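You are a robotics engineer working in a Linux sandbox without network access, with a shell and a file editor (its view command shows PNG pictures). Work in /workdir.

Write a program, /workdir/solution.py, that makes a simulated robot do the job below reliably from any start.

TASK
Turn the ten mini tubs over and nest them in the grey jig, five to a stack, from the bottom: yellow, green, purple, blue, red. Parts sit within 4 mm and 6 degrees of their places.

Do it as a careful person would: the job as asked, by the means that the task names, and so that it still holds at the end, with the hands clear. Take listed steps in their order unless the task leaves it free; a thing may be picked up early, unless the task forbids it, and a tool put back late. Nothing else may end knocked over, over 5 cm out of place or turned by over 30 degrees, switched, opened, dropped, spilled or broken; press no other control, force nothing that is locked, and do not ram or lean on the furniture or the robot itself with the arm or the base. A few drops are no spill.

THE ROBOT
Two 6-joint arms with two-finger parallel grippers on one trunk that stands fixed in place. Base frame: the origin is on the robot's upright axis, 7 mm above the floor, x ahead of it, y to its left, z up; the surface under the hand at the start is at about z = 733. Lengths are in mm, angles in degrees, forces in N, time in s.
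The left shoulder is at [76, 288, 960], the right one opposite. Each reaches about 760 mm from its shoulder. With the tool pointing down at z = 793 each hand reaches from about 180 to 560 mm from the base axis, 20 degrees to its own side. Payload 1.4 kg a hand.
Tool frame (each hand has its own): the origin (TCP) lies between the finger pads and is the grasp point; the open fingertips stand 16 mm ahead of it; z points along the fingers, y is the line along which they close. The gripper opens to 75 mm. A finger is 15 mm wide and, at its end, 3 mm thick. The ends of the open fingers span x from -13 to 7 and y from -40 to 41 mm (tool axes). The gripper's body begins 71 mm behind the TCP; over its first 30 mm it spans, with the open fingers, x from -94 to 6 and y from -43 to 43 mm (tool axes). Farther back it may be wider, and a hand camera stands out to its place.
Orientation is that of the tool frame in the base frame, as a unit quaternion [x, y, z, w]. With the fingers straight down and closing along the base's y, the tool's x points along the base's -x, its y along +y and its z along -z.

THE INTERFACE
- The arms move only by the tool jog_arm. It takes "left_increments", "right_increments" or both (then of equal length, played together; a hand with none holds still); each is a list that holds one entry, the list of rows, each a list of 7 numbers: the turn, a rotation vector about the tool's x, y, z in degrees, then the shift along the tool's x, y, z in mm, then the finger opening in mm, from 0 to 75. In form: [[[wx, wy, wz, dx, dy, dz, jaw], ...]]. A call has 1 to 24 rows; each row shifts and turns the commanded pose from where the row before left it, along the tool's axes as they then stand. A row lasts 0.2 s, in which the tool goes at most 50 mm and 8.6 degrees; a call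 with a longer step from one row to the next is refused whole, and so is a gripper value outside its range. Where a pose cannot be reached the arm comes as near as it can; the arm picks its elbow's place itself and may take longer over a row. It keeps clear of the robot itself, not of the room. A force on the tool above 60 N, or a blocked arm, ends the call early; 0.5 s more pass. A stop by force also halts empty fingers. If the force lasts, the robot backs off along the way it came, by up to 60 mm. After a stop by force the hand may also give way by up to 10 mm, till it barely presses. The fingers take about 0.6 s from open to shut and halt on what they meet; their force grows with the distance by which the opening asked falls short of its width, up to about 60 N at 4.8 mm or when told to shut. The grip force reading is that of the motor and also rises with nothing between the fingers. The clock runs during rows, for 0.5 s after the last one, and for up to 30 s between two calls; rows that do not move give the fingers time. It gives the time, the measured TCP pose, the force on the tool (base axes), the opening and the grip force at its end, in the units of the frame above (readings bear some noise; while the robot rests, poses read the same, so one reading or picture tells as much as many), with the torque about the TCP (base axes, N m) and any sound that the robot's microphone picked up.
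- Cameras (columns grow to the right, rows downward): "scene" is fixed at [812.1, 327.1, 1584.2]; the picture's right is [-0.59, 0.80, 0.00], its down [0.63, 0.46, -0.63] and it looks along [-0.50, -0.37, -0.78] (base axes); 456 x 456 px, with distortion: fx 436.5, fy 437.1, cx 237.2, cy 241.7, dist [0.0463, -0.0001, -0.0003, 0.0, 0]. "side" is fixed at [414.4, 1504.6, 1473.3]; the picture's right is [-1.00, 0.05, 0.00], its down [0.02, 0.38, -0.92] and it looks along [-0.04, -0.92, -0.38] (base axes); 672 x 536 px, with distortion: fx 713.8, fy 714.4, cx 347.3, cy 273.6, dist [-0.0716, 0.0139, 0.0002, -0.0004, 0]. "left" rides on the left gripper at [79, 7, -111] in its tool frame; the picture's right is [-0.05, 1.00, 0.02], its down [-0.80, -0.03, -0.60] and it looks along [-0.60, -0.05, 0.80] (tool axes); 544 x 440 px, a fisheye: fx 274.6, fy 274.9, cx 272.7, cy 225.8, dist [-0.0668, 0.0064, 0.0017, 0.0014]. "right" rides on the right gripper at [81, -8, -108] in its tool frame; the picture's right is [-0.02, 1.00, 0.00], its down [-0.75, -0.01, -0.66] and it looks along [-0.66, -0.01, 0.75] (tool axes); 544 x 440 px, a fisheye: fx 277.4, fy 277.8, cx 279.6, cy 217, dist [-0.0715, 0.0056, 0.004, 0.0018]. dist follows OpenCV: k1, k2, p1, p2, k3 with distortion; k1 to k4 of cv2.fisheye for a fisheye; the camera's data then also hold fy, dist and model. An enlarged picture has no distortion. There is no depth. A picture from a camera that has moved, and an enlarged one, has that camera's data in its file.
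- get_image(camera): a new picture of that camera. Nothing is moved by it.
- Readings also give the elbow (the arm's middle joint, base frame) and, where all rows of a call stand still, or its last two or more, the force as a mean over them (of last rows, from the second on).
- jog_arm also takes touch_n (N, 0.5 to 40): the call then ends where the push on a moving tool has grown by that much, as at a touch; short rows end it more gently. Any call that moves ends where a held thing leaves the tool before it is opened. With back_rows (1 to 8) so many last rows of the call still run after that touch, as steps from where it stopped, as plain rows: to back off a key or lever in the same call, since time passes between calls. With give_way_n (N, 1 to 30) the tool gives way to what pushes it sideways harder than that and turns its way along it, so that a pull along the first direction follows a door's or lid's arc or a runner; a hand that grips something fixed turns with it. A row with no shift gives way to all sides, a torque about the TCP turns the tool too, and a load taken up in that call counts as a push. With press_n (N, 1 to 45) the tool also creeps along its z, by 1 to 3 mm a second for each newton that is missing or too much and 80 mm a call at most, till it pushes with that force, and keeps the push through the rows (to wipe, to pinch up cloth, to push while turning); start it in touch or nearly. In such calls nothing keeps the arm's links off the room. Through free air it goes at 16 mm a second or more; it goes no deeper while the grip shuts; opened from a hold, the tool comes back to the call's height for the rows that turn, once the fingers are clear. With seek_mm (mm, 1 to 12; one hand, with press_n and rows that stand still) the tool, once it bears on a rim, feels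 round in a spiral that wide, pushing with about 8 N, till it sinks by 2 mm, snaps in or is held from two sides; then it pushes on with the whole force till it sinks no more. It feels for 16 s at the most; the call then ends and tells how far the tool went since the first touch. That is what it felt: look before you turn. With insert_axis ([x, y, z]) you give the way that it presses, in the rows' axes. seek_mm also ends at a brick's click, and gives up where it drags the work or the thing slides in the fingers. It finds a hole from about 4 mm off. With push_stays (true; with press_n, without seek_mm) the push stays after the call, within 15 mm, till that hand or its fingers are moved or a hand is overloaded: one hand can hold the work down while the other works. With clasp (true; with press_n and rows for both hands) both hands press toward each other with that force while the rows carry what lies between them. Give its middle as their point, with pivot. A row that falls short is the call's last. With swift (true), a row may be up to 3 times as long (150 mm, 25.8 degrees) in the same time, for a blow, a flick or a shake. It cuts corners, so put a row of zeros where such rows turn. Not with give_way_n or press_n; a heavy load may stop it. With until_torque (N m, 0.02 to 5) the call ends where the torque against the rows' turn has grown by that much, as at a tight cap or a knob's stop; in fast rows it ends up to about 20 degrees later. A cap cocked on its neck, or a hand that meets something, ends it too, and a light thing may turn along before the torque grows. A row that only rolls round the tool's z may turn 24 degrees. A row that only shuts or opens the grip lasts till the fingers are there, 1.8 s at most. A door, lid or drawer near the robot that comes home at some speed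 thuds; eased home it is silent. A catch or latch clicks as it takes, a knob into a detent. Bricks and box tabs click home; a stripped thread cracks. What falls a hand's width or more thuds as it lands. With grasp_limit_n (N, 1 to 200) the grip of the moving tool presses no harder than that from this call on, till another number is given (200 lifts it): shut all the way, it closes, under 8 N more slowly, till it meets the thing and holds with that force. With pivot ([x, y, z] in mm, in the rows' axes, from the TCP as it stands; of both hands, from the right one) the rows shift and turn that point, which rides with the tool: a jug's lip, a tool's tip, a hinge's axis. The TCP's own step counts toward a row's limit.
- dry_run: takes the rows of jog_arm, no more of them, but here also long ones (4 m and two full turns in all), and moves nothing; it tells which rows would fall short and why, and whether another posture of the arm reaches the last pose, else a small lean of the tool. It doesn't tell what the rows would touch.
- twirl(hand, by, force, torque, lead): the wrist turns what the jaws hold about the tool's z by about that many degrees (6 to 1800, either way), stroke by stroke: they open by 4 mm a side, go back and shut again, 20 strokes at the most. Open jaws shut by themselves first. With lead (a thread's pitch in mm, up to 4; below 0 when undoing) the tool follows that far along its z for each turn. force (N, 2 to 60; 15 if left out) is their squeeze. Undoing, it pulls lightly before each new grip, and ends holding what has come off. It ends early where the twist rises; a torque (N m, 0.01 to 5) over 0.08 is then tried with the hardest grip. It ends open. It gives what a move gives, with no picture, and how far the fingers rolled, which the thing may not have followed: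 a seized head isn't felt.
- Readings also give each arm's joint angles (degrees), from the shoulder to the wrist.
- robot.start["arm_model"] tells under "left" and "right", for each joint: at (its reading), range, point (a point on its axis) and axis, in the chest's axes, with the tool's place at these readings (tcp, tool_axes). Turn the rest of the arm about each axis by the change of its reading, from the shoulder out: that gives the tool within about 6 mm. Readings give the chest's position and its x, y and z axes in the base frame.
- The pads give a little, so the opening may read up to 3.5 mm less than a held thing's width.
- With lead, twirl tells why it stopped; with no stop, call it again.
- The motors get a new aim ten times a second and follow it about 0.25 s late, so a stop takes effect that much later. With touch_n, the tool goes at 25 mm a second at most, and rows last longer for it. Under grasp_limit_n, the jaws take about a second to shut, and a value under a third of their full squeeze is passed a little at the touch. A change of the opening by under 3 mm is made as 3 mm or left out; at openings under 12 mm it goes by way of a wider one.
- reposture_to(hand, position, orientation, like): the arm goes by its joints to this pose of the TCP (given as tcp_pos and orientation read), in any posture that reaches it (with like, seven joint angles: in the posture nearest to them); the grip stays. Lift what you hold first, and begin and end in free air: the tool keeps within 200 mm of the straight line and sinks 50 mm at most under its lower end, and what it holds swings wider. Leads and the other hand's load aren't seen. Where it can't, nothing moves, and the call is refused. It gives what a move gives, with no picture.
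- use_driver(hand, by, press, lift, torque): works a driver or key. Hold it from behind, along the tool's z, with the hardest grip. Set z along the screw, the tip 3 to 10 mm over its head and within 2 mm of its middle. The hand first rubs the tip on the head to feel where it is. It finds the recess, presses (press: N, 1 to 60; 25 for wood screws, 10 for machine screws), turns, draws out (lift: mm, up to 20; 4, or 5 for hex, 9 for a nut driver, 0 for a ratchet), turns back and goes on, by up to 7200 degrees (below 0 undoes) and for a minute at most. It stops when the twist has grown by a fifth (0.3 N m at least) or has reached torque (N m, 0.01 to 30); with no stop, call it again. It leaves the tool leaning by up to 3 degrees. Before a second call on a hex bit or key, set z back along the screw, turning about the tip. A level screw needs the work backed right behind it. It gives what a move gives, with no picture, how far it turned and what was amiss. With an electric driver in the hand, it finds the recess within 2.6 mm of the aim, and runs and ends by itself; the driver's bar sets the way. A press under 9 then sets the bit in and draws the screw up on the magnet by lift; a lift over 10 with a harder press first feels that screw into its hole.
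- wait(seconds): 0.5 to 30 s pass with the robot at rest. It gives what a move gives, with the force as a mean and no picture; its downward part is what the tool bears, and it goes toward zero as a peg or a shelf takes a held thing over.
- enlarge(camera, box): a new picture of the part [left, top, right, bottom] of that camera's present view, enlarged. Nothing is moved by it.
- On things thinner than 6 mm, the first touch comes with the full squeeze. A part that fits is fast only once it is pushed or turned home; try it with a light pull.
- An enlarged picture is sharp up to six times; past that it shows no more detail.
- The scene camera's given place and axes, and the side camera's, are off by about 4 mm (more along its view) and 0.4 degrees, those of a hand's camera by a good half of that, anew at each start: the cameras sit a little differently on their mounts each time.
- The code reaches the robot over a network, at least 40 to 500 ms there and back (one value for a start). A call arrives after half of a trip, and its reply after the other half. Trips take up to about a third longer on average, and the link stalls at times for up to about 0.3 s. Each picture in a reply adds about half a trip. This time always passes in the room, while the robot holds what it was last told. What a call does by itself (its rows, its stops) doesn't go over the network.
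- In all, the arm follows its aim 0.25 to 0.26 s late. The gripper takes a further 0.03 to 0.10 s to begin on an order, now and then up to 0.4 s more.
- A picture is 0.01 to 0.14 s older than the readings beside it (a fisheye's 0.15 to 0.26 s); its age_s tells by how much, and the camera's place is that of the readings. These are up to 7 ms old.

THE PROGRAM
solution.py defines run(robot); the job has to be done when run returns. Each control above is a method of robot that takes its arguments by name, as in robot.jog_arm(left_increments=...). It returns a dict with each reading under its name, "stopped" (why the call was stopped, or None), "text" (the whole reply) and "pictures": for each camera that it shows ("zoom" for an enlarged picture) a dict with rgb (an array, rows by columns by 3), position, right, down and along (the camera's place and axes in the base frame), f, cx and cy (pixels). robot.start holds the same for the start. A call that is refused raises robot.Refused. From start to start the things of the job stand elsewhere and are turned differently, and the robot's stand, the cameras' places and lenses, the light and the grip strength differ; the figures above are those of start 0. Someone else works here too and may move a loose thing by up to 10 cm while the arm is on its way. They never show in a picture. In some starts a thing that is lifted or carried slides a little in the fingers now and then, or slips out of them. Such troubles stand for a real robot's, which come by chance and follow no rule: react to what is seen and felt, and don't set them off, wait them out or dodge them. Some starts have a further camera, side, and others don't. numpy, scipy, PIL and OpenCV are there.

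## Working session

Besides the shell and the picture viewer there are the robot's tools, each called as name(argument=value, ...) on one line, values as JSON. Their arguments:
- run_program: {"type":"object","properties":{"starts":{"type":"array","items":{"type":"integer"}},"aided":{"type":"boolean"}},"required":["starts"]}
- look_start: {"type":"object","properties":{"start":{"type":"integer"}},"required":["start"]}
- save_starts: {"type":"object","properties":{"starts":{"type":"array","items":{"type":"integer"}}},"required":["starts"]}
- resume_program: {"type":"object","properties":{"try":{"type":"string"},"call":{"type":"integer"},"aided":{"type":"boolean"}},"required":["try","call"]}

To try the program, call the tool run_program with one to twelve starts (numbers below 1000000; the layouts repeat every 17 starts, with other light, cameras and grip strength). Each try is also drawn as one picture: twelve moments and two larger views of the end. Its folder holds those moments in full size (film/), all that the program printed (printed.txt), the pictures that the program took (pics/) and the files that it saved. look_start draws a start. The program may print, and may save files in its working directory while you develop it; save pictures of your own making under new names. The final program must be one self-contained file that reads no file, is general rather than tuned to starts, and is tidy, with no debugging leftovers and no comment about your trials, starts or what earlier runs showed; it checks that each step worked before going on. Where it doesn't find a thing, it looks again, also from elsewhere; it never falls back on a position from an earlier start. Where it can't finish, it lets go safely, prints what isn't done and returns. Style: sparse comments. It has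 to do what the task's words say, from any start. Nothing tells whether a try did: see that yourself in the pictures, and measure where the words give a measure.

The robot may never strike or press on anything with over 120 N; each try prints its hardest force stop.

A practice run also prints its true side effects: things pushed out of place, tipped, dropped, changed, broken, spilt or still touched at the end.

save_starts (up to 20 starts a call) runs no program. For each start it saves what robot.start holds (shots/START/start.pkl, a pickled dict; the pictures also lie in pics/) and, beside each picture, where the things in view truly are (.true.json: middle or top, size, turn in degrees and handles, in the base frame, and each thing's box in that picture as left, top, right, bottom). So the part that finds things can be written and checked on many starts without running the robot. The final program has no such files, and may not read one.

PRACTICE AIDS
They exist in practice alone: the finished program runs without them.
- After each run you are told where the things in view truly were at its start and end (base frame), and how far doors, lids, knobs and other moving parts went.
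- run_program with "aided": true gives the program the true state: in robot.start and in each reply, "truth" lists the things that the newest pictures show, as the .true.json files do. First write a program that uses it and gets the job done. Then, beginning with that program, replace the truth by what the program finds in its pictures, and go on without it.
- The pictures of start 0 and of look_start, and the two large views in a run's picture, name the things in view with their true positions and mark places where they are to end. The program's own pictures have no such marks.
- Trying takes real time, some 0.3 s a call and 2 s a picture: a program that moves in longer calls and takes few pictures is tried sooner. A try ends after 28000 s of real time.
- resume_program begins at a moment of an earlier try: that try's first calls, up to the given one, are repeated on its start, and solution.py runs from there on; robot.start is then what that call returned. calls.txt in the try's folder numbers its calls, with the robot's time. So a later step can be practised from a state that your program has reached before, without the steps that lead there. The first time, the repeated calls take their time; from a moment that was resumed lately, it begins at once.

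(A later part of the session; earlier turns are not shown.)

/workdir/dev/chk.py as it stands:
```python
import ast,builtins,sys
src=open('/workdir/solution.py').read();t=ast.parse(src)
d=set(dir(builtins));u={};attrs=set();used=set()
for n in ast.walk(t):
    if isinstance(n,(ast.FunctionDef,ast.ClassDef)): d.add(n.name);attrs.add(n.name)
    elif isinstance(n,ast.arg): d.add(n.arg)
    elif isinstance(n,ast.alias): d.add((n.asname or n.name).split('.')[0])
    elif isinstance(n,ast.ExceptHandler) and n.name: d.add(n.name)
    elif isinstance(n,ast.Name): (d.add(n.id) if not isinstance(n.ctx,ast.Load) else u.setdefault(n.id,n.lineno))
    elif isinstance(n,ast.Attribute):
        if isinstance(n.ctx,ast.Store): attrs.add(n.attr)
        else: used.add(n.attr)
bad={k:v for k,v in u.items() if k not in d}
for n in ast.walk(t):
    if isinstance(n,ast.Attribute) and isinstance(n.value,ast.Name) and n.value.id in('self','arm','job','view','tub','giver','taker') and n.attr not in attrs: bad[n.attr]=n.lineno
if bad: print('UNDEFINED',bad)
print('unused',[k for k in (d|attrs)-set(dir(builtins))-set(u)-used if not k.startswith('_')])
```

```bash
cd /workdir/dev; ls; wc -l src/*; cat build.sh; cat x3.py
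```

```text
base0.py
build.sh
chk.py
dp.py
dr.sh
dv.py
e1.py
e2.py
e3.py
ed.py
kin0.py
lg.sh
load.py
mont.py
mot0.py
ov.py
rl.py
sm.sh
src
src_016
src_018
src_020
st1.py
st2.py
st3.py
st4.py
t1.py
t10.py
t11.py
t12.py
t13.py
t14.py
t15.py
t16.py
t17.py
t18.py
t19.py
t2.py
t20.py
t21.py
t22.py
t23.py
t24.py
t25.py
t26.py
t27.py
t28.py
t29.py
t3.py
t30.py
t31.py
t32.py
t4.py
t5.py
t6.py
t7.py
t8.py
t9.py
tail.py
v_geom.py
v_shape.py
v_view.py
vw.py
x1.py
x2.py
x3.py
   41 src/00_head.py
   51 src/10_geom.py
   99 src/20_shape.py
  188 src/30_view.py
   50 src/35_find.py
  197 src/40_arm.py
  241 src/45_bench.py
  373 src/50_job.py
 1240 total
#!/bin/bash
cd /workdir/dev
if [ "$1" = final ]; then cat src/*.py > ../solution.py; else cat src/*.py $2 tail.py > ../solution.py; fi
python3 -m py_compile ../solution.py && wc -l ../solution.py; rm -rf ../__pycache__
python3 chk.py


# ---- practice: let tubs fall on purpose ----
_follow = Rig.follow; _dr = dict(rng=None, done=set())
def _f(self, paths, speed=36.0, rest=3):
    if _dr["rng"] is None: _dr["rng"] = np.random.default_rng(int(abs(self.robot.start["left_tcp_pos"][0]) * 1000))
    rng = _dr["rng"]
    (arm, path), = paths.items(); n = sum(self.stacks.values())
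    if arm.load and len(path) == 48 and n not in _dr["done"] and (arm.opening < 20 or rng.random() < 0.45):
        _dr["done"].add(n)
        if rng.random() < DROP_RATE:
            P = np.array([arm.forward(q)[:3, 3] for q in path]); L = np.r_[0, np.cumsum(norm(np.diff(P, axis=0), axis=1))]
            k = max(2, int(np.searchsorted(L, rng.uniform(0.05, 1) * L[-1])))
            _follow(self, {arm: path[:k]}, speed, 0)
            note("DROP", arm.load.colour, "rim" if arm.opening < 20 else "base", arm.tool @ arm.load.in_hand)
            self.grip(arm, OPEN)
            with suppress(Trouble): _follow(self, {arm: arm.line(arm.tool @ shift(z=-30))}, 30, 3)
            self.robot.get_image(camera="scene")
            arm.load = None
            raise Trouble("dropped on purpose")
    _follow(self, paths, speed, rest)
Rig.follow = _f
DROP_RATE = 0.7
PATIENCE = 4
```

```bash
cd /workdir/dev; cat src/00_head.py src/10_geom.py src/20_shape.py
```

```text
"""Turn ten mini tubs over and nest them in the jig.

One hand takes a tub by its base and holds it out; the other takes it by the rim and sets it in the
jig. Each step is guided and checked by fitting models of the tubs and the jig to the pictures.
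"""

from collections import namedtuple
from contextlib import suppress
from copy import copy
from functools import cache, cached_property
from itertools import cycle, product

import cv2
import numpy as np
from scipy.ndimage import gaussian_filter1d, maximum_filter1d
from scipy.optimize import minimize
from scipy.spatial import ConvexHull
from scipy.spatial.transform import Rotation

ORDER = ("yellow", "green", "purple", "blue", "red")
HUES = {"yellow": 128, "green": 208, "purple": -32, "blue": -96, "red": 28}
GREY = None

# Half sizes in mm at scale 1. A tub's frame is at its middle, x along it, z toward its opening.
TUB = np.array([65.0, 43.0, 28.0])
BASE = np.array([50.0, 28.7])
DRAFT = 13.0
PLATE = np.array([75.4, 114.8, 5.5])
POCKET_Y = 63.7
NEST_STEP = 12.0

TIP = 16.0
OPEN = 75.0
BASE_FORCE, RIM_FORCE = 14, 22
JOINTS = [0, 1, 3, 4, 5, 6]
SQUARE = np.array([0.0, 0, 90, 90, 90, 0])  # the posture in which all joint axes lie along the base's
TRAIL = np.array([0.36, 1.35, 1.1, 1.15, 0.95, 0.8])  # degrees by which friction keeps each joint behind its aim
TABLE_Z = 735.0
PIXEL_OFFSET = 0.5
TRIALS = np.random.default_rng(0).normal(size=(1500, 6))

inv, norm = np.linalg.inv, np.linalg.norm
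UP = np.array([0.0, 0.0, 1.0])


def rot(degrees):
    return cv2.Rodrigues(np.radians(np.asarray(degrees, float)))[0]


def rotvec(R):
    return np.degrees(Rotation.from_matrix(R).as_rotvec())


def pose(R=np.eye(3), p=(0, 0, 0)):
    T = np.eye(4)
    T[:3, :3], T[:3, 3] = R, p
    return T


def shift(x=0.0, y=0.0, z=0.0):
    return pose(p=(x, y, z))


def turn(x=0.0, y=0.0, z=0.0):
    return pose(rot([x, y, z]))


def hinge(point, degrees):
    R = rot(degrees)
    return pose(R, point - R @ point)


def apply(T, points):
    return np.asarray(points, float) @ T[:3, :3].T + T[:3, 3]


def unit(v):
    return v / (norm(v, axis=-1, keepdims=True) + 1e-12)


def gap(A, B):
    """Distance in mm and angle in degrees between two poses."""
    return norm(A[:3, 3] - B[:3, 3]), norm(rotvec(A[:3, :3].T @ B[:3, :3]))


def blend(A, B, share):
    return pose(A[:3, :3] @ rot(share * rotvec(A[:3, :3].T @ B[:3, :3])), A[:3, 3] + share * (B[:3, 3] - A[:3, 3]))


def alike(T, other):
    """A tub looks the same after a half turn; of its two poses, the one nearer to the other."""
    return T if T[:3, 0] @ other[:3, 0] > 0 else T @ turn(z=180)


class Shape:
    """Convex solids, with points along their edges and the two face normals at each point."""

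    def __init__(self, solids, lines=(), spacing=4.0):
        self.solids = [np.asarray(v, float) for v in solids]
        faces, edges = [], list(lines)
        for vertices in self.solids:
            hull = ConvexHull(vertices)
            faces.append(np.unique(hull.equations.round(4), axis=0))
            for i, j in ((i, j) for i, row in enumerate(hull.neighbors) for j in row if j > i):
                n1, n2 = hull.equations[i, :3], hull.equations[j, :3]
                if n1 @ n2 < 0.9999:
                    a, b = vertices[np.intersect1d(hull.simplices[i], hull.simplices[j])]
                    edges.append((a, b, n1, n2))
        self.planes = np.array([np.resize(planes, (max(map(len, faces)), 4)) for planes in faces])
        rows = []
        for a, b, n1, n2 in edges:
            count = max(1, round(norm(b - a) / spacing))
            for t in (np.arange(count) + 0.5) / count:
                rows.append(np.r_[a + t * (b - a), unit(b - a), n1, n2, norm(b - a) / count])
        rows = np.array(rows)
        self.points, self.tangents, self.n1, self.n2 = np.split(rows[:, :12], 4, axis=1)
        self.lengths = rows[:, 12]
        self.crease = (self.n1 * self.n2).sum(1) < 0.75

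    def joined(self, other, T):
        """This shape together with another one at pose T in its frame."""
        both, planes = copy(self), [*self.planes, *other.planes @ inv(T)]
        both.planes = np.array([np.resize(faces, (max(map(len, planes)), 4)) for faces in planes])
        both.points = np.r_[self.points, apply(T, other.points)]
        both.tangents = np.r_[self.tangents, other.tangents @ T[:3, :3].T]
        both.n1, both.n2 = np.r_[self.n1, other.n1 @ T[:3, :3].T], np.r_[self.n2, other.n2 @ T[:3, :3].T]
        both.lengths, both.crease = np.r_[self.lengths, other.lengths], np.r_[self.crease, other.crease]
        return both

    def crossed(self, eye, points, end=1.0, margin=-0.3):
        """Which rays from the eye through the points meet a solid before `end` times their length."""
        rate = self.planes[..., :3] @ (points - eye).T + 1e-9
        t = (margin - self.planes @ np.r_[eye, 1])[..., None] / rate
        enter = np.where(rate < 0, t, 0).max(1, initial=0)
        return (enter < np.where(rate > 0, t, end).min(1, initial=end)).any(0)

    def distance(self, points):
        """Roughly how far the points lie outside the shape."""
        return (self.planes[..., :3] @ points.T + self.planes[..., 3:]).max(1).min(0)

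    def facing(self, eye):
        """For each edge point, how many of its two faces are turned to the eye."""
        return sum(np.einsum("nk,nk->n", eye - self.points, normals) > 0 for normals in (self.n1, self.n2))

    def edges_from(self, eye, stride=1):
        """Indices of the edge points that show from the eye."""
        faces = self.facing(eye)
        seen = np.flatnonzero((faces == 1) | (self.crease & (faces == 2)))[::stride]
        return seen[~self.crossed(eye, self.points[seen])]


def ring(a, b, radius, z):
    """Corner points of a rounded rectangle with half sides a and b."""
    points = []
    for k, (sx, sy) in enumerate(((1, 1), (-1, 1), (-1, -1), (1, -1))):
        for t in np.radians(90 * k + np.array([0, 30, 60, 90])):
            points.append([sx * (a - radius) + radius * np.cos(t), sy * (b - radius) + radius * np.sin(t), z])
    return np.array(points)


def box(x, y, z):
    return np.array([[i, j, k] for i in x for j in y for k in z], float)


@cache
def tub_shape(scale, squeeze=0.0):
    (a, b, h), size = TUB, scale * np.array([1, 1 - squeeze, 1])
    body = np.r_[ring(*BASE, 8.5, -h), ring(a - 5.0, b - 4.4, 7.7, h - 1)]
    rim = np.r_[ring(a, b, 12.5, h - 5.6), ring(a - 1.2, b - 1.2, 11.3, h)]
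    mouth = ring(a - 5.7, b - 5.7, 7, h - 0.01) * size
    shape = Shape([body * size, rim * size], [(p, q, UP, UP * 1e-3) for p, q in zip(mouth, np.roll(mouth, -1, 0))])
    shape.crease &= shape.points[:, 2] < (h - 0.005) * scale  # the rim's top is rounded
    return shape


def jig_shape(scale):
    """The jig's frame is in the middle of the plate's top, x along the pockets."""
    a, b, thickness = PLATE
    section = ((0, 0), (4.7, 11.7), (12.2, 11.7), (12.2, 0))
    solids = [box((-a, a), (-b, b), (-thickness, 0))]
    for y, side in product((-POCKET_Y, POCKET_Y), (-1, 1)):
        solids.append([(end, y + side * (29.9 + u), z) for u, z in section for end in (-40.8, 40.8)])
        solids.append([(side * (52.1 + u), y + end, z) for u, z in section for end in (-18.9, 18.9)])
    return Shape([np.array(s) * scale for s in solids], spacing=6.0)


def finger_shape(opening):
    """Both fingers and the gripper's body, in the tool frame."""
    finger = [(x, y, TIP) for x in (-7, 7) for y in (0, 3)] + [(x, y, -60) for x in (-62, 7) for y in (0, 28)]
    fingers = [[(x, side * (opening / 2 + y), z) for x, y, z in finger] for side in (-1, 1)]
    return Shape(fingers + [box((-94, 7), (-45, 45), (-100, -60))], spacing=20)
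```

```bash
cd /workdir/dev; cat src/30_view.py src/35_find.py
```

```text
class View:
    """A picture with its camera's model and pose, and the known solids that hide parts of it."""

    def __init__(self, camera, reply):
        self.camera, picture = camera, reply["pictures"][camera]
        axes = np.column_stack([picture[k] for k in ("right", "down", "along")])
        self.T = pose(Rotation.from_matrix(axes).as_matrix(), picture["position"])
        self.focal = np.array([picture["f"], picture.get("fy", picture["f"])])
        self.centre = np.array([picture["cx"], picture["cy"]]) - PIXEL_OFFSET
        self.dist = np.array(picture.get("dist", np.zeros(5)), float)
        self.fisheye = picture.get("model") == "fisheye"
        self.rgb = np.asarray(picture["rgb"])
        self.blockers = []
        r, g, b = cv2.split(cv2.GaussianBlur(self.rgb.astype(np.float32), (0, 0), 0.8))
        total = r + g + b + 40
        u, v = r - (g + b) / 2, 0.866 * (g - b)
        self.chroma = np.hypot(u, v)
        self.saturation = self.chroma / (np.maximum(np.maximum(r, g), b) + 8)
        # The hue circle is stretched from red to yellow, where tubs and wood have to be told apart.
        self.hue = np.interp(np.degrees(np.arctan2(v, u)), (-180, -5, 65, 180), (-120, 0, 160, 240)).astype(np.float32)
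        self.light = total - 40
        tint = 18 * np.clip(3 * self.saturation - 0.4, 0, 1) * self.chroma / (self.chroma + 12)
        angle = np.radians(self.hue)
        self.channels = [np.log(total) * 22, u / total * 45, v / total * 45, tint * np.cos(angle), tint * np.sin(angle)]
        lit = np.ones(total.shape, np.uint8)
        if self.fisheye:
            lit[:] = 0
            cv2.fillConvexPoly(lit, cv2.convexHull(cv2.findNonZero((self.light > 30).astype(np.uint8))), 1)
        self.valid = cv2.erode(lit, np.ones((7, 7), np.uint8), borderValue=0).astype(np.float32)

    def project(self, points):
        p = (np.asarray(points, float) - self.T[:3, 3]) @ self.T[:3, :3]
        k = self.dist
        if self.fisheye:
            r = norm(p[..., :2], axis=-1, keepdims=True) + 1e-9
            t = np.minimum(np.arctan2(r, p[..., 2:]), 1.5)
            xy = p[..., :2] / r * t * (1 + k[0] * t**2 + k[1] * t**4 + k[2] * t**6 + k[3] * t**8)
        else:
            xy = p[..., :2] / np.maximum(p[..., 2:], 1)
            r2 = np.minimum((xy**2).sum(-1, keepdims=True), 1.5)
            xy = xy * (1 + k[0] * r2 + k[1] * r2**2)
        return xy * self.focal + self.centre

    def visible(self, points):
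        keep = sample(self.valid, self.project(points)) > 0.99 if len(points) else np.zeros(0, bool)
        for shape, T, margin in self.blockers:
            keep &= ~shape.crossed(apply(inv(T), self.T[:3, 3]), apply(inv(T), points), margin=margin)
        return keep

    def likeness(self, hue):
        """How much each pixel looks like plastic of this hue."""
        if hue is GREY:
            return np.clip((0.36 - self.saturation) / 0.12, 0, 1)
        width = 16 + 200 / (self.chroma + 1)
        return np.exp(-((hue_gap(self.hue, hue) / width) ** 2)) * np.clip((self.saturation - 0.2) / 0.15, 0, 1)

    def paint(self, colour):
        """A map whose mean is large only over a patch of one even hue that may be this colour."""
        return np.exp(3j * np.radians(self.hue)) * (1 - self.likeness(GREY)) * (hue_gap(self.hue, HUES[colour]) < 45)

    @cached_property
    def edge_maps(self):
        """For twelve directions, how near each pixel is to an edge that runs that way."""
        dy, dx = np.gradient(np.stack(self.channels), axis=(1, 2))
        angles = np.radians(np.arange(12, dtype=np.float32) * 15)
        slopes = [norm(dx * np.cos(a) + dy * np.sin(a), axis=0) for a in angles]
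        maps, kernel = [], np.ones((5, 5) if self.fisheye else (3, 3))
        for k in range(12):
            edge = np.maximum(slopes[(k + 6) % 12] - slopes[k], 0) ** 2 * self.valid
            maps.append(cv2.blur(cv2.dilate(edge / (edge + 1.0), kernel), (3, 3)))
        return np.array(maps)


def hue_gap(a, b):
    return np.abs((a - b + 180) % 360 - 180)


def sample(image, pixels):
    pixels = np.asarray(pixels, np.float32)
    flat = pixels.reshape(len(pixels), -1, 2)
    return cv2.remap(image.astype(np.float32, copy=False), flat, None, cv2.INTER_LINEAR).reshape(pixels.shape[:-1])


class Edges:
    """The picture's edges that lie across the edges of a shape at pose T."""

    def __init__(self, view, shape, T, like, reach):
        eye = apply(inv(T), view.T[:3, 3])
        seen = shape.edges_from(eye)
        whole = shape.lengths[seen].sum() + 1e-9
        seen = seen[view.visible(apply(T, shape.points[seen]))]
        self.cover = shape.lengths[seen].sum() / whole
        self.count = len(seen)
        if self.count < 12:
            return
        local = shape.points[seen]
        outline = (shape.facing(eye)[seen] == 1) & ~shape.crossed(eye, local, np.inf)
        points = apply(T, local)
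        pixels = view.project(points)
        flow = np.stack([view.project(points + 0.1 * axis) - pixels for axis in T[:3, :3].T], 1) / 0.1
        along = np.einsum("nk,nkj->nj", shape.tangents[seen], flow)
        self.weight = np.minimum(norm(along, axis=1) * shape.lengths[seen] / 5, 1)
        along = unit(along)
        across = along[:, ::-1] * [1, -1]
        slope = np.einsum("nkj,nj->nk", flow, across)
        outward = np.where((slope * (shape.n1 + shape.n2)[seen]).sum(1, keepdims=True) < 0, -1, 1)
        across, slope = across * outward, slope * outward
        self.jacobian = np.c_[slope, np.radians(np.cross(local, slope))]
        self.fine = np.hypot(0.6, 0.35 * np.median(norm(slope, axis=1)))
        self.radius = int(np.clip(np.percentile(norm(self.jacobian * reach, axis=1), 80), 4 * self.fine, 90))
        steps = np.arange(-self.radius - 3, self.radius + 4)
        grid = pixels[:, None] + steps[:, None] * across[:, None]
        wide = [(grid + offset * along[:, None]).astype(np.float32) for offset in (-1.5, 0, 1.5)]
        profiles = np.stack([sum(sample(image, line) for line in wide) / 3 for image in [like, *view.channels]])
        change = norm(profiles[1:, :, 2:] - profiles[1:, :, :-2], axis=0)
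        before, here, after = change[:, 1:-3], change[:, 2:-2], change[:, 3:-1]
        peak = (here > before) & (here >= after) & (sample(view.valid, grid)[:, 3:-3] > 0.99)
        self.offsets = steps[3:-3] + peak * 0.5 * (before - after) / np.minimum(before - 2 * here + after, -1e-6)
        self.strength = peak * here**3 / (here**3 + 2.5**3)
        inside, outside = profiles[0, :, :-6], profiles[0, :, 6:]
        self.quality = self.strength * np.where(
            outline[:, None],
            (0.25 + 0.75 * inside) * (0.4 + 0.6 * np.clip(1.5 * (inside - outside), 0, 1)),
            0.15 + 0.55 * np.maximum(inside, outside),
        )

    def nearness(self, step, sigma):
        return np.exp(-0.5 * ((self.offsets - (self.jacobian @ step)[:, None]) / sigma) ** 2)

    def support(self, values):
        near = self.nearness(np.zeros(6), 1.3 * self.fine)
        return self.weight @ (values * near).max(1) / self.weight.sum()

    def guesses(self, spread, count):
        """The best few of many trial steps, each unlike the others."""
        trials = TRIALS * spread
        blur = max(1.0, self.radius / 12)
        field = gaussian_filter1d(maximum_filter1d(self.quality, 2 * int(blur) + 1, axis=1), blur, axis=1)
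        moves = trials @ self.jacobian.T
        columns = np.clip(moves.round().astype(int) + self.radius, 0, 2 * self.radius)
        scores = field[np.arange(self.count), columns] @ self.weight
        chosen = []
        for _ in range(count):
            best = scores.argmax()
            chosen.append(trials[best])
            scores[np.abs(moves - moves[best]).mean(1) < 1.5 * blur] = -1
        return chosen

    def solve(self, drift, spread, sigmas):
        """The pose step that best lays the shape's edges on the picture's."""
        step, prior = np.zeros(6), 1 / spread**2
        for sigma in sigmas:
            pull = self.quality * self.nearness(step, sigma)
            total = pull.sum(1)
            aim = (pull * self.offsets).sum(1) / (total + 1e-9)
            weighted = self.jacobian.T * (self.weight * total / (total + 0.25) / (2 * sigma**2))
            step = np.linalg.solve(weighted @ self.jacobian + np.diag(prior), weighted @ aim - prior * drift)
        return step


Fit = namedtuple("Fit", "T score edges cover")


def fit(view, shape, start, spread, hues, guesses=4):
    """Pose of a shape near `start`; spread gives its doubt along and about its own axes."""
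    spread = np.maximum(np.array(spread, float), 0.01)
    like = np.max([view.likeness(hue) for hue in hues], 0).astype(np.float32)
    best = Fit(start, 0.0, 0.0, 0.0)
    first = Edges(view, shape, start, like, 2.2 * spread)
    if first.count < 12:
        return best
    for step in first.guesses(spread, guesses) + [np.zeros(6)]:
        T = start
        for share in (0.8, 0.4, 0.15, 0.0, 0.0):
            T = T @ pose(rot(step[3:]), step[:3])
            edges = Edges(view, shape, T, like, share * spread)
            if edges.count < 12:
                break
            moved = inv(start) @ T
            drift = np.r_[moved[:3, 3], rotvec(moved[:3, :3])]
            step = edges.solve(drift, spread, np.geomspace(edges.radius / 2.5, max(edges.radius / 8, edges.fine), 6))
        else:
            score = edges.support(edges.quality) * np.exp(-0.004 * ((drift / spread) ** 2).sum())
            if score > best.score:
                best = Fit(T, score, edges.support(edges.strength), edges.cover)
    return best


def search(view, shape, stances, area, paint, count):
    """Likely poses of a shape that rests in one of these stances within area (x0, x1, y0, y1)."""
    cell, (height, width) = 72, paint.shape
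    slides = np.array(list(product(np.arange(-cell / 2, cell / 2, 4), repeat=2)))

    def indices(pixels):
        moved = np.tensordot(np.c_[np.ones(len(slides)), slides], pixels, 1)
        columns, rows = (moved + 0.5).astype(np.int32).transpose(1, 0, 2)
        return rows.clip(0, height - 1) * width + columns.clip(0, width - 1)

    found = []
    for x, y in product(np.arange(area[0] + cell / 2, area[1], cell), np.arange(area[2] + cell / 2, area[3], cell)):
        middles = np.c_[slides + (x, y), np.full(len(slides), stances[0][2, 3])]
        if sample(np.abs(paint), view.project(middles)).mean() < 0.1:
            continue
        for stance in stances:
            T = shift(x, y) @ stance
            seen = shape.edges_from(apply(inv(T), view.T[:3, 3]), 3)
            points = apply(T, shape.points[seen])
            pixels, *flow = view.project(points + np.eye(3, k=-1)[:, None])
            along = view.project(points + shape.tangents[seen] @ T[:3, :3].T) - pixels
            bins = np.round(np.degrees(np.arctan2(along[:, 1], along[:, 0])) / 15).astype(np.int32) % 12
            outline = np.array([pixels, *(flow - pixels)]).transpose(0, 2, 1)
            inner = 0.7 * outline[..., ::3] + 0.3 * outline.mean(2, keepdims=True)
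            weight = norm(along, axis=1)
            scores = view.edge_maps.take(bins * paint.size + indices(outline)) @ weight / weight.sum()
            scores *= np.abs(paint.take(indices(inner)).mean(1)) ** 3
            found.append((scores.max(), shift(*slides[scores.argmax()]) @ T))
    chosen = []
    for _, T in sorted(found, key=lambda item: -item[0]):
        if all(gap(T, other)[0] > 30 or T[:3, 2] @ other[:3, 2] < 0.5 for other in chosen):
            chosen.append(T)
            if len(chosen) == count:
                break
    return chosen


def inner_hue(view, shape, T):
    """The hue just within the edges of a shape at T."""
    points = apply(T, shape.points[shape.edges_from(apply(inv(T), view.T[:3, 3]))])
    pixels = view.project(points[view.visible(points)])
    columns, rows = (pixels + 3 * unit(view.project(T[:3, 3]) - pixels)).round().astype(int).T
    hues = view.hue[rows, columns][view.saturation[rows, columns] > 0.3]
    return np.median(hues) if len(hues) > 8 else None


def colour_of(hue):
    return min(HUES, key=lambda name: hue_gap(hue, HUES[name]))
```

```bash
cd /workdir/dev; cat src/40_arm.py
```

```text
class Trouble(Exception):
    """A step did not work."""


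class Arm:
    """One arm: a turning base, three parallel hinges and a wrist whose last two axes meet."""

    def __init__(self, name, start):
        self.name, self.side = name, 1 if name == "left" else -1
        model = start["arm_model"][name]
        at, self.limits, points, axes = (np.array(model[key])[JOINTS] for key in ("at", "range", "point", "axis"))
        T = pose(np.array(start["chest axes"]).T, start["chest position"])
        self.points, self.axes = np.zeros((6, 3)), np.zeros((6, 3))
        for k, axis in enumerate(unit(axes)):
            self.points[k], self.axes[k] = apply(T, points[k]), (T[:3, :3] @ axis).round()
            T = T @ hinge(points[k], axis * (SQUARE[k] - at[k]))
        self.points[:, 1] = self.points[0, 1]
        self.end = pose((T[:3, :3] @ np.array(model["tool_axes"]).T).round(), apply(T, model["tcp"]))
        self.wrist = np.r_[self.points[5, :2], self.points[4, 2]]
        self.read(start)
        self.mount = inv(self.tool) @ View(name, start).T
        self.aim, self.heading, self.jaw = self.q, np.zeros(6), OPEN
        self.friction = np.ones((2, 6))  # as a share of the usual, for either way of turning
        self.load = None
        self.jig = None  # where the jig lies by this arm's readings
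        self.skew = None  # from the camera's pose as read to its true one, at a lookout

    def read(self, reply):
        turned = Rotation.from_quat(reply[self.name + "_orientation"]).as_matrix()
        self.locate(pose(turned, reply[self.name + "_tcp_pos"]))
        self.opening = reply[self.name + "_opening"]

    def locate(self, tool):
        self.tool, self.q = tool, self.solve(tool)

    def forward(self, q):
        T = np.eye(4)
        for angle, point, axis in zip(q - SQUARE, self.points, self.axes):
            T = T @ hinge(point, axis * angle)
        return T @ self.end

    def solve(self, tool):
        """Joint angles for a tool pose, whatever the joints' ranges; the arm is straight if it is too far."""
        foot, shoulder, elbow, forearm_end = self.points[:4]
        wrist = apply(tool @ inv(self.end), self.wrist) - foot
        swivel = np.degrees(np.arctan2(wrist[1], wrist[0]))
        back = rot([0, 0, -swivel])
        R = back @ tool[:3, :3] @ self.end[:3, :3].T
        pitch, lean, roll = np.degrees(np.arctan2([R[0, 2], -R[1, 2], R[1, 0]], [R[2, 2], norm(R[1, :2]), R[1, 1]]))
        target = back @ wrist + foot - shoulder - rot([0, pitch, 0]) @ (self.wrist - forearm_end)
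        target, upper, fore = (complex(v[2], v[0]) for v in (target, elbow - shoulder, forearm_end - elbow))
        bend = np.arccos(np.clip((abs(target) ** 2 - abs(upper) ** 2 - abs(fore) ** 2) / abs(2 * upper * fore), -1, 1))
        second = bend - np.angle(fore / upper)
        first, second = np.degrees([np.angle(target / (upper + fore * np.exp(1j * second))), second])
        third = (pitch - first - second + 270) % 360 - 270
        return SQUARE + self.axes.sum(1) * [swivel, first, second, third, lean, roll]

    def inverse(self, tool):
        q = self.solve(tool)
        if self.slack(q) < -4:
            raise Trouble(f"a pose is out of the {self.name} hand's reach")
        return q

    def slack(self, q):
        return min(np.min(q - self.limits[:, 0]), np.min(self.limits[:, 1] - q), (q[2] - 18) / 2) - 2.5

    def ease(self, *poses):
        """Degrees left to the nearest joint end at these poses; negative if one is out of reach."""
        return min(self.slack(self.solve(T)) for T in poses)

    def line(self, goal, start=None):
        """Joint path along a straight line of the tool."""
        start = self.tool if start is None else start
        distance, angle = gap(start, goal)
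        shares = np.linspace(0, 1, int(max(distance / 10, angle / 3)) + 2)
        return [self.solve(start)] + [self.inverse(blend(start, goal, share)) for share in shares[1:]]

    def swing(self, goal, start=None):
        """Joint path on which all joints turn evenly."""
        return list(np.linspace(self.q if start is None else self.solve(start), self.inverse(goal), 16))

    def raised(self, T):
        """A pose over T that clears everything on the table, drawn in and tilted outward as far as need be."""
        out = unit((T[:3, 3] - self.points[0]) * [1, 1, 0])
        over = np.r_[T[:2, 3], max(T[2, 3], TABLE_Z + 230)]
        poses = (pose(rot(2 * k * np.cross(out, UP)) @ T[:3, :3], over - 10 * k * out) for k in range(16))
        return next((raised for raised in poses if self.ease(raised) > 3), T)

    def travel(self, goal):
        first, last = self.raised(self.tool), self.raised(goal)
        return self.swing(first) + self.swing(last, first) + self.swing(goal, last)

    def trail(self, q):
        """The joints' usual friction in this posture; the shoulder's grows with its load."""
        reach = norm((apply(self.forward(q) @ inv(self.end), self.wrist) - self.points[0])[:2])
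        return TRAIL * [1, max(reach / 350, 0.7), 1, 1, 1, 1]

    def rows(self, path, speed):
        """Rows for a joint path; each joint is aimed ahead of it by as much as it has lately trailed."""
        path = np.array(path)
        poses = [self.forward(q) for q in path]
        costs = [max(d / speed, a / 7, 1e-6) for d, a in map(gap, poses, poses[1:])]
        marks = np.r_[0, np.cumsum(costs)]
        count = int(marks[-1]) + (3 if marks[-1] > 1 else 1)
        pace = np.minimum(np.minimum(np.arange(1, count + 1), np.arange(count, 0, -1)), 3)
        lead, last, rows = self.aim - self.q, self.q, []
        ways = np.array([[1], [-1]])
        felt = np.where(self.heading == ways, np.clip(ways * lead / self.trail(last), 0.4, 1.9), self.friction)
        self.friction += 0.3 * (felt - self.friction)
        for mark in np.cumsum(pace) / pace.sum() * marks[-1]:
            q = np.array([np.interp(mark, marks, angles) for angles in path.T])
            wanted = np.where(q > last, felt[0], -felt[1]) * self.trail(q)
            lead = lead + (wanted - lead) * np.minimum(np.abs(q - last) / 0.12, 1)
            aim = np.clip(q + lead, self.limits[:, 0] + 0.5, self.limits[:, 1] - 0.5)
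            rows += steps(self.forward(self.aim), self.forward(aim), self.jaw)
            self.aim, self.heading, last = aim, np.clip(self.heading + (q - last) / 0.06, -1, 1), q
        return rows


def steps(A, B, jaw):
    distance, angle = gap(A, B)
    count = int(max(distance / 49, angle / 8.4)) + 1
    moves = [inv(blend(A, B, k / count)) @ blend(A, B, (k + 1) / count) for k in range(count)]
    return [np.r_[rotvec(T[:3, :3]), T[:3, 3], jaw].tolist() for T in moves]


class Rig:
    """Both arms and the cameras."""

    def __init__(self, robot):
        self.robot = robot
        self.arms = [Arm(name, robot.start) for name in ("left", "right")]

    def other(self, arm):
        return self.arms[arm is self.arms[0]]

    def jog(self, rows, **options):
        try:
            reply = self.robot.jog_arm(**{arm.name + "_increments": [part] for arm, part in rows.items()}, **options)
        except self.robot.Refused as refusal:
            self.anchor()
            raise Trouble(f"a move was refused: {refusal}") from None
        for arm in self.arms:
            arm.read(reply)
        if reply["stopped"] or "out of reach" in reply["text"]:
            short = max(np.abs(arm.aim - arm.q).max() for arm in rows)
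            self.anchor()
            if reply["stopped"] or short > 5:
                raise Trouble(reply["stopped"] or "a move fell short")

    def anchor(self):
        """Make the commanded poses the measured ones, as rows count from the commanded pose."""
        for arm in self.arms:
            arm.aim, arm.heading = arm.q, np.zeros(6)
            with suppress(self.robot.Refused):
                self.robot.reposture_to(
                    hand=arm.name,
                    position=arm.tool[:3, 3].tolist(),
                    orientation=Rotation.from_matrix(arm.tool[:3, :3]).as_quat().tolist(),
                    like=np.insert(arm.q, 2, 0).tolist(),
                )

    def follow(self, paths, speed=36.0, rest=3):
        rows = {arm: arm.rows(path, speed) for arm, path in paths.items()}
        count = max(map(len, rows.values())) + rest
        for arm, part in rows.items():
            part += [[0.0] * 6 + [arm.jaw]] * (count - len(part))
        for first in range(0, count, 24):
            self.jog({arm: part[first : first + 24] for arm, part in rows.items()})

    def go(self, arm, goal, speed=14.0, within=np.inf):
        """Go straight to a pose, and make up for what is left beyond `within` mm along its axes."""
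        for _ in range(3):
            self.follow({arm: arm.line(goal)}, speed)
            left = np.abs(inv(goal) @ arm.tool)[:3, 3]
            if (left < within).all():
                return
            if left.max() > 18:
                raise Trouble(f"something holds the {arm.name} hand back")

    def lower(self, arm, goal, doubt):
        """Go down in steps, from `doubt` mm over a pose to as far under it, till something holds the hand up."""
        for height in range(doubt, -doubt - 1, -8):
            self.go(arm, shift(z=height) @ goal, 10, within=4 if height == doubt else np.inf)
            if height < doubt and arm.tool[2, 3] > goal[2, 3] + height + 5:
                break
        note("landed", height, arm.tool[2, 3] - goal[2, 3])
        return shift(z=height) @ goal

    def grip(self, arm, opening, **options):
        arm.jaw = float(opening)
        self.jog({arm: [[0.0] * 6 + [arm.jaw]] * 3}, **options)

    def look(self, camera):
        return View(camera, self.robot.get_image(camera=camera))
```

```bash
cd /workdir/dev; cat src/45_bench.py
```

```text
DOWN = turn(y=180)
SHELF = Shape([box((-80, 165), (-428, 428), (800, 862))], spacing=500)  # the slab that carries the arms
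AREA = (150, 870, -720, 720)  # what either hand may reach
MIDDLE = (250, 700, -290, 290)  # what both may reach
LOOKOUTS = ((280, 240, 1035, 10), (400, 200, 985, 5), (330, 430, 1020, 10), (260, 170, 965, -10))  # x, y, z, pitch
RESTING = (DOWN, turn(), turn(x=74), turn(y=73))
FINE, LOOSE, ROUGH = (3, 3, 3, 2, 2, 2), (8, 8, 8, 7, 7, 7), (12, 12, 12, 4, 4, 5)  # spreads of a fit
SEEN, SURE, AGREED = 0.36, 0.45, 0.52  # scores of a fit


class Tub:
    def __init__(self, colour, T):
        self.colour, self.T, self.in_hand = colour, T, None
        self.squeeze = 0.0  # share of its width by which it gives in a grip
        self.edges = 0.0  # share of its edges that showed at the last look

    def on_side(self):
        return abs(self.T[2, 2]) < 0.7


def best(fits):
    return max(fits, key=lambda found: found.score, default=Fit(np.eye(4), 0.0, 0.0, 0.0))


def seated(T, seat):
    x, y, z = apply(inv(seat), T[:3, 3])
    return np.hypot(x, y) < 4.5 and -7 < z < 5 and gap(alike(T, seat), seat)[1] < 3.5


def around(T, reach):
    return T[0, 3] - reach, T[0, 3] + reach, T[1, 3] - reach, T[1, 3] + reach


class Bench(Rig):
    """What lies where, as far as the cameras have shown it."""

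    def __init__(self, robot):
        super().__init__(robot)
        self.jig, self.loose, self.stacks = None, [], {1: 0, -1: 0}
        self.hues = {camera: dict(HUES) for camera in robot.start["pictures"]}
        self.lookouts = cycle(LOOKOUTS)
        self.set_scale(1.0)

    def set_scale(self, scale):
        self.scale, self.half = scale, TUB * scale
        self.tub_shape, self.jig_shape = tub_shape(scale), jig_shape(scale)

    def seat(self, pocket, level=None):
        """A nested tub's pose in the jig's frame; without a level, that of the next one."""
        level = self.stacks[pocket] if level is None else level
        return shift(0, pocket * POCKET_Y * self.scale, self.half[2] + level * NEST_STEP * self.scale) @ turn(z=180)

    def open_pockets(self):
        return [pocket for pocket, count in self.stacks.items() if count == min(self.stacks.values())]

    def nested(self, jig, but=0):
        """Poses of the nested tubs, but for so many from the top of each stack."""
        return [jig @ self.seat(pocket, level) for pocket, count in self.stacks.items() for level in range(count - but)]

    def room(self, points, tub):
        """How far these points keep from the jig and from all tubs but this one."""
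        tubs = self.nested(self.jig) + [other.T for other in self.loose if other is not tub]
        things = [(self.jig_shape, self.jig)] + [(self.tub_shape, T) for T in tubs]
        near = [(shape, T) for shape, T in things if norm(points - T[:3, 3], axis=1).min() < 170]
        return min((shape.distance(apply(inv(T), points)).min() for shape, T in near), default=50)

    def missing(self, colour):
        nested = sum(count > ORDER.index(colour) for count in self.stacks.values())
        return 2 - nested - sum(tub.colour == colour for tub in self.loose)

    def behind(self, view, poses):
        """The same view, with what tubs at these poses hide left out."""
        view = copy(view)
        view.blockers = view.blockers + [(self.tub_shape, T, 2.0) for T in poses]
        return view

    def stances(self, tilts):
        """Poses of a tub on the table, turned all ways round."""
        poses = []
        for tilt in tilts:
            lowest = apply(tilt, np.vstack(self.tub_shape.solids))[:, 2].min()
            angles = range(0, 180 if abs(tilt[2, 2]) > 0.99 else 360, 10)
            poses += [shift(z=TABLE_Z - lowest) @ turn(z=angle) @ tilt for angle in angles]
        return poses

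    def hand_view(self, arm):
        view = self.look(arm.name)
        arm.locate(view.T @ inv(arm.mount))
        view.blockers = [(finger_shape(arm.opening), arm.tool, 2.0), (SHELF, np.eye(4), 0.0)]
        return view

    def match(self, view, colour, near, spread, guesses=4, squeeze=0.0):
        """Fit a tub near a pose, and keep up with how this camera renders its colour."""
        known, shape = self.hues[view.camera], tub_shape(self.scale, squeeze)
        found = fit(view, shape, near, spread, [known[colour]], guesses)
        hue = inner_hue(view, shape, found.T)
        if hue is None or colour_of(hue) != colour:
            return found._replace(score=0.0)
        if hue_gap(hue, known[colour]) > 5:
            found = best([found, fit(view, shape, found.T, np.multiply(spread, 0.5), [hue], 1)])
        if found.score > SURE:
            known[colour] = hue
        return found

    def see(self, view, tub, spread, edges=0.0):
        """Bring a tub's pose up to date."""
        found = self.match(view, tub.colour, tub.T, spread, 6, tub.squeeze)
        if found.score < SURE:
            wide = self.match(view, tub.colour, tub.T, np.multiply(spread, 2), 16, tub.squeeze)
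            found = wide if 0.9 * wide.score > found.score else found
        if found.score < 0.22 or found.edges < max(edges, 0.45):
            raise Trouble(f"a {tub.colour} tub is not where it was expected")
        tub.T, tub.edges = found.T, found.edges

    def see_jig(self, view, near, spread):
        """Fit the jig together with the top tub of each stack."""
        shape, hues, found = self.jig_shape, [GREY], Fit(near, 0.0, 0.0, 0.0)
        for pocket, count in self.stacks.items():
            if count:
                shape = shape.joined(self.tub_shape, self.seat(pocket, count - 1))
                hues.append(self.hues[view.camera][ORDER[count - 1]])
        for wide, guesses, trust in ((spread, 8, 1.0), (np.multiply(spread, 2), 24, 0.95)):
            rough = fit(self.behind(view, self.nested(near, 1)), shape, near, wide, hues, guesses)
            fine = fit(self.behind(view, self.nested(rough.T, 1)), shape, rough.T, FINE, hues)
            found = fine if trust * fine.score > found.score else found
            if found.score > SURE:
                break
        if found.score < 0.27:
            raise Trouble("the jig is not where it was expected")
        return found.T

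    def check_stacks(self, view, jig, target):
        """Make sure that the top tubs sit in their seats; one that doesn't counts as loose again."""
        view = self.behind(view, self.nested(jig, 1))
        for pocket in (target, -target):
            level = self.stacks[pocket] - 1
            if level < 0:
                continue
            seat = jig @ self.seat(pocket, level)
            found = self.match(view, ORDER[level], seat, (4, 4, 4, 4, 3, 2), 6)
            note("RESULT" if pocket == target and len(view.blockers) - len(self.nested(jig, 1)) == 2 else "top", level, inv(seat) @ found.T)
            if (pocket == target or found.cover > 0.5) and (found.score < 0.3 or not seated(found.T, seat)):
                self.stacks[pocket] = level
                self.loose.append(Tub(ORDER[level], self.jig @ inv(jig) @ found.T))
                raise Trouble(f"a {ORDER[level]} tub does not sit in its seat")

    def sightings(self, view, colour, stances, area, spread, count):
        likely = search(view, self.tub_shape, stances, area, view.paint(colour), count)
        fits = [self.match(view, colour, T, spread, 2) for T in likely]
        return [found for found in fits if found.score > 0.25 and found.cover > 0.4]

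    def search_jig(self, view, area, spread):
        stances = [shift(z=TABLE_Z + PLATE[2]) @ turn(z=angle) for angle in range(-90, 90, 6)]
        likely = search(view, self.jig_shape, stances, area, view.likeness(GREY), 4)
        return best(fit(view, self.jig_shape, T, spread, [GREY]) for T in likely)

    def look_out(self):
        """Views of the table from the scene camera and from both hands, each time from another place."""
        x, y, z, pitch = next(self.lookouts)
        for arm in sorted(self.arms, key=lambda arm: arm.side * arm.tool[1, 3]):
            arm.jaw = OPEN
            self.follow({arm: arm.travel(shift(x, y * arm.side, z) @ turn(y=-pitch) @ DOWN)})
        return [self.look("scene")] + [self.hand_view(arm) for arm in self.arms]

    def align(self, view, arm):
        """Correct a hand camera's pose by the jig that it shows."""
        with suppress(Trouble):
            if arm.skew is None:
                near = self.search_jig(view, around(self.jig, 140), ROUGH).T
            else:
                near = view.T @ inv(view.T @ arm.skew) @ self.jig
            seen = self.see_jig(view, near, (8, 8, 8, 2, 2, 2))
            arm.skew = inv(view.T) @ self.jig @ inv(seen) @ view.T
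            if arm.jig is None:
                arm.jig = pose(seen[:3, :3], blend(seen, self.jig, 0.5)[:3, 3])
            note("skew", arm.name, arm.skew)
        if arm.skew is not None:
            view.T = view.T @ arm.skew
            view.blockers[0] = (finger_shape(arm.opening), view.T @ inv(arm.mount), 2.0)

    def gauge(self, views):
        """The size of the things, from how large the tubs look in the fixed camera."""
        sizes = []
        for view, colour in product(views, ORDER):
            eye = view.T[:3, 3]
            for T in search(view, self.tub_shape, self.stances([DOWN]), AREA, view.paint(colour), 2):
                trials = (pose(T[:3, :3], eye + (T[:3, 3] - eye) * k) for k in (0.93, 0.965, 1, 1.035, 1.07))
                found = best(self.match(view, colour, near, (8, 8, 8, 0.5, 0.5, 4), 1) for near in trials)
                sizes.append((found.score * found.cover, (eye[2] - T[2, 3]) / (eye[2] - found.T[2, 3])))
        sizes = [size for score, size in sorted(sizes)[-7:] if score > 0.3]
        if sizes:
            self.set_scale(self.scale * np.median(sizes))

    def survey(self):
        scenes = [View("scene", self.robot.start)]
        for _ in LOOKOUTS:
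            scene, *hands = self.look_out()
            scenes.append(scene)
            self.gauge(scenes)
            jig = best(self.search_jig(view, MIDDLE, (4, 4, 1, 0.1, 0.1, 3)) for view in scenes)
            if jig.score < 0.3:
                jig = best(self.search_jig(view, MIDDLE, ROUGH) for view in hands)
            if jig.score > 0.3:
                break
        else:
            raise Trouble("the jig was not found")
        self.jig = jig.T
        note("scale", self.scale, "jig", jig.score, self.jig)
        for view, arm in zip(hands, self.arms):
            self.align(view, arm)
        for colour in ORDER:
            self.collect(scenes + hands, colour, self.stances([DOWN]), (5, 5, 4, 1.5, 1.5, 4), 5, AGREED)

    def collect(self, views, colour, stances, spread, count, least):
        """Add the missing tubs of a colour, taking the poses on which the views agree best."""
        views = [self.behind(view, self.nested(self.jig)) for view in views]
        rated = []
        for view in views:
            for found in self.sightings(view, colour, stances, AREA, spread, count):
                fits = [found] + [self.match(v, colour, found.T, (6, 6, 6, 2, 2, 2), 1) for v in views if v is not view]
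                rated.append((norm([other.score * min(1, 1.3 * other.cover) for other in fits], 3), found.T))
        for rating, T in sorted(rated, key=lambda item: -item[0]):
            if all(gap(T, tub.T)[0] > 70 for tub in self.loose if tub.colour == colour):
                note("   ", colour, rating, T, "TAKEN" if rating > least and self.missing(colour) else "rejected")
                if rating < least or not self.missing(colour):
                    break
                self.loose.append(Tub(colour, T))

    def find(self, colour):
        """Look for the tubs of a colour anew, however they may lie."""
        for least in np.linspace(AGREED, SEEN, len(LOOKOUTS)):
            scene, *hands = self.look_out()
            for view, arm in zip(hands, self.arms):
                self.align(view, arm)
            self.collect([scene] + hands, colour, self.stances(RESTING), LOOSE, 8, least)
            if not self.missing(colour):
                return
        if all(tub.colour != colour for tub in self.loose):
            raise Trouble(f"a {colour} tub was not found")
```

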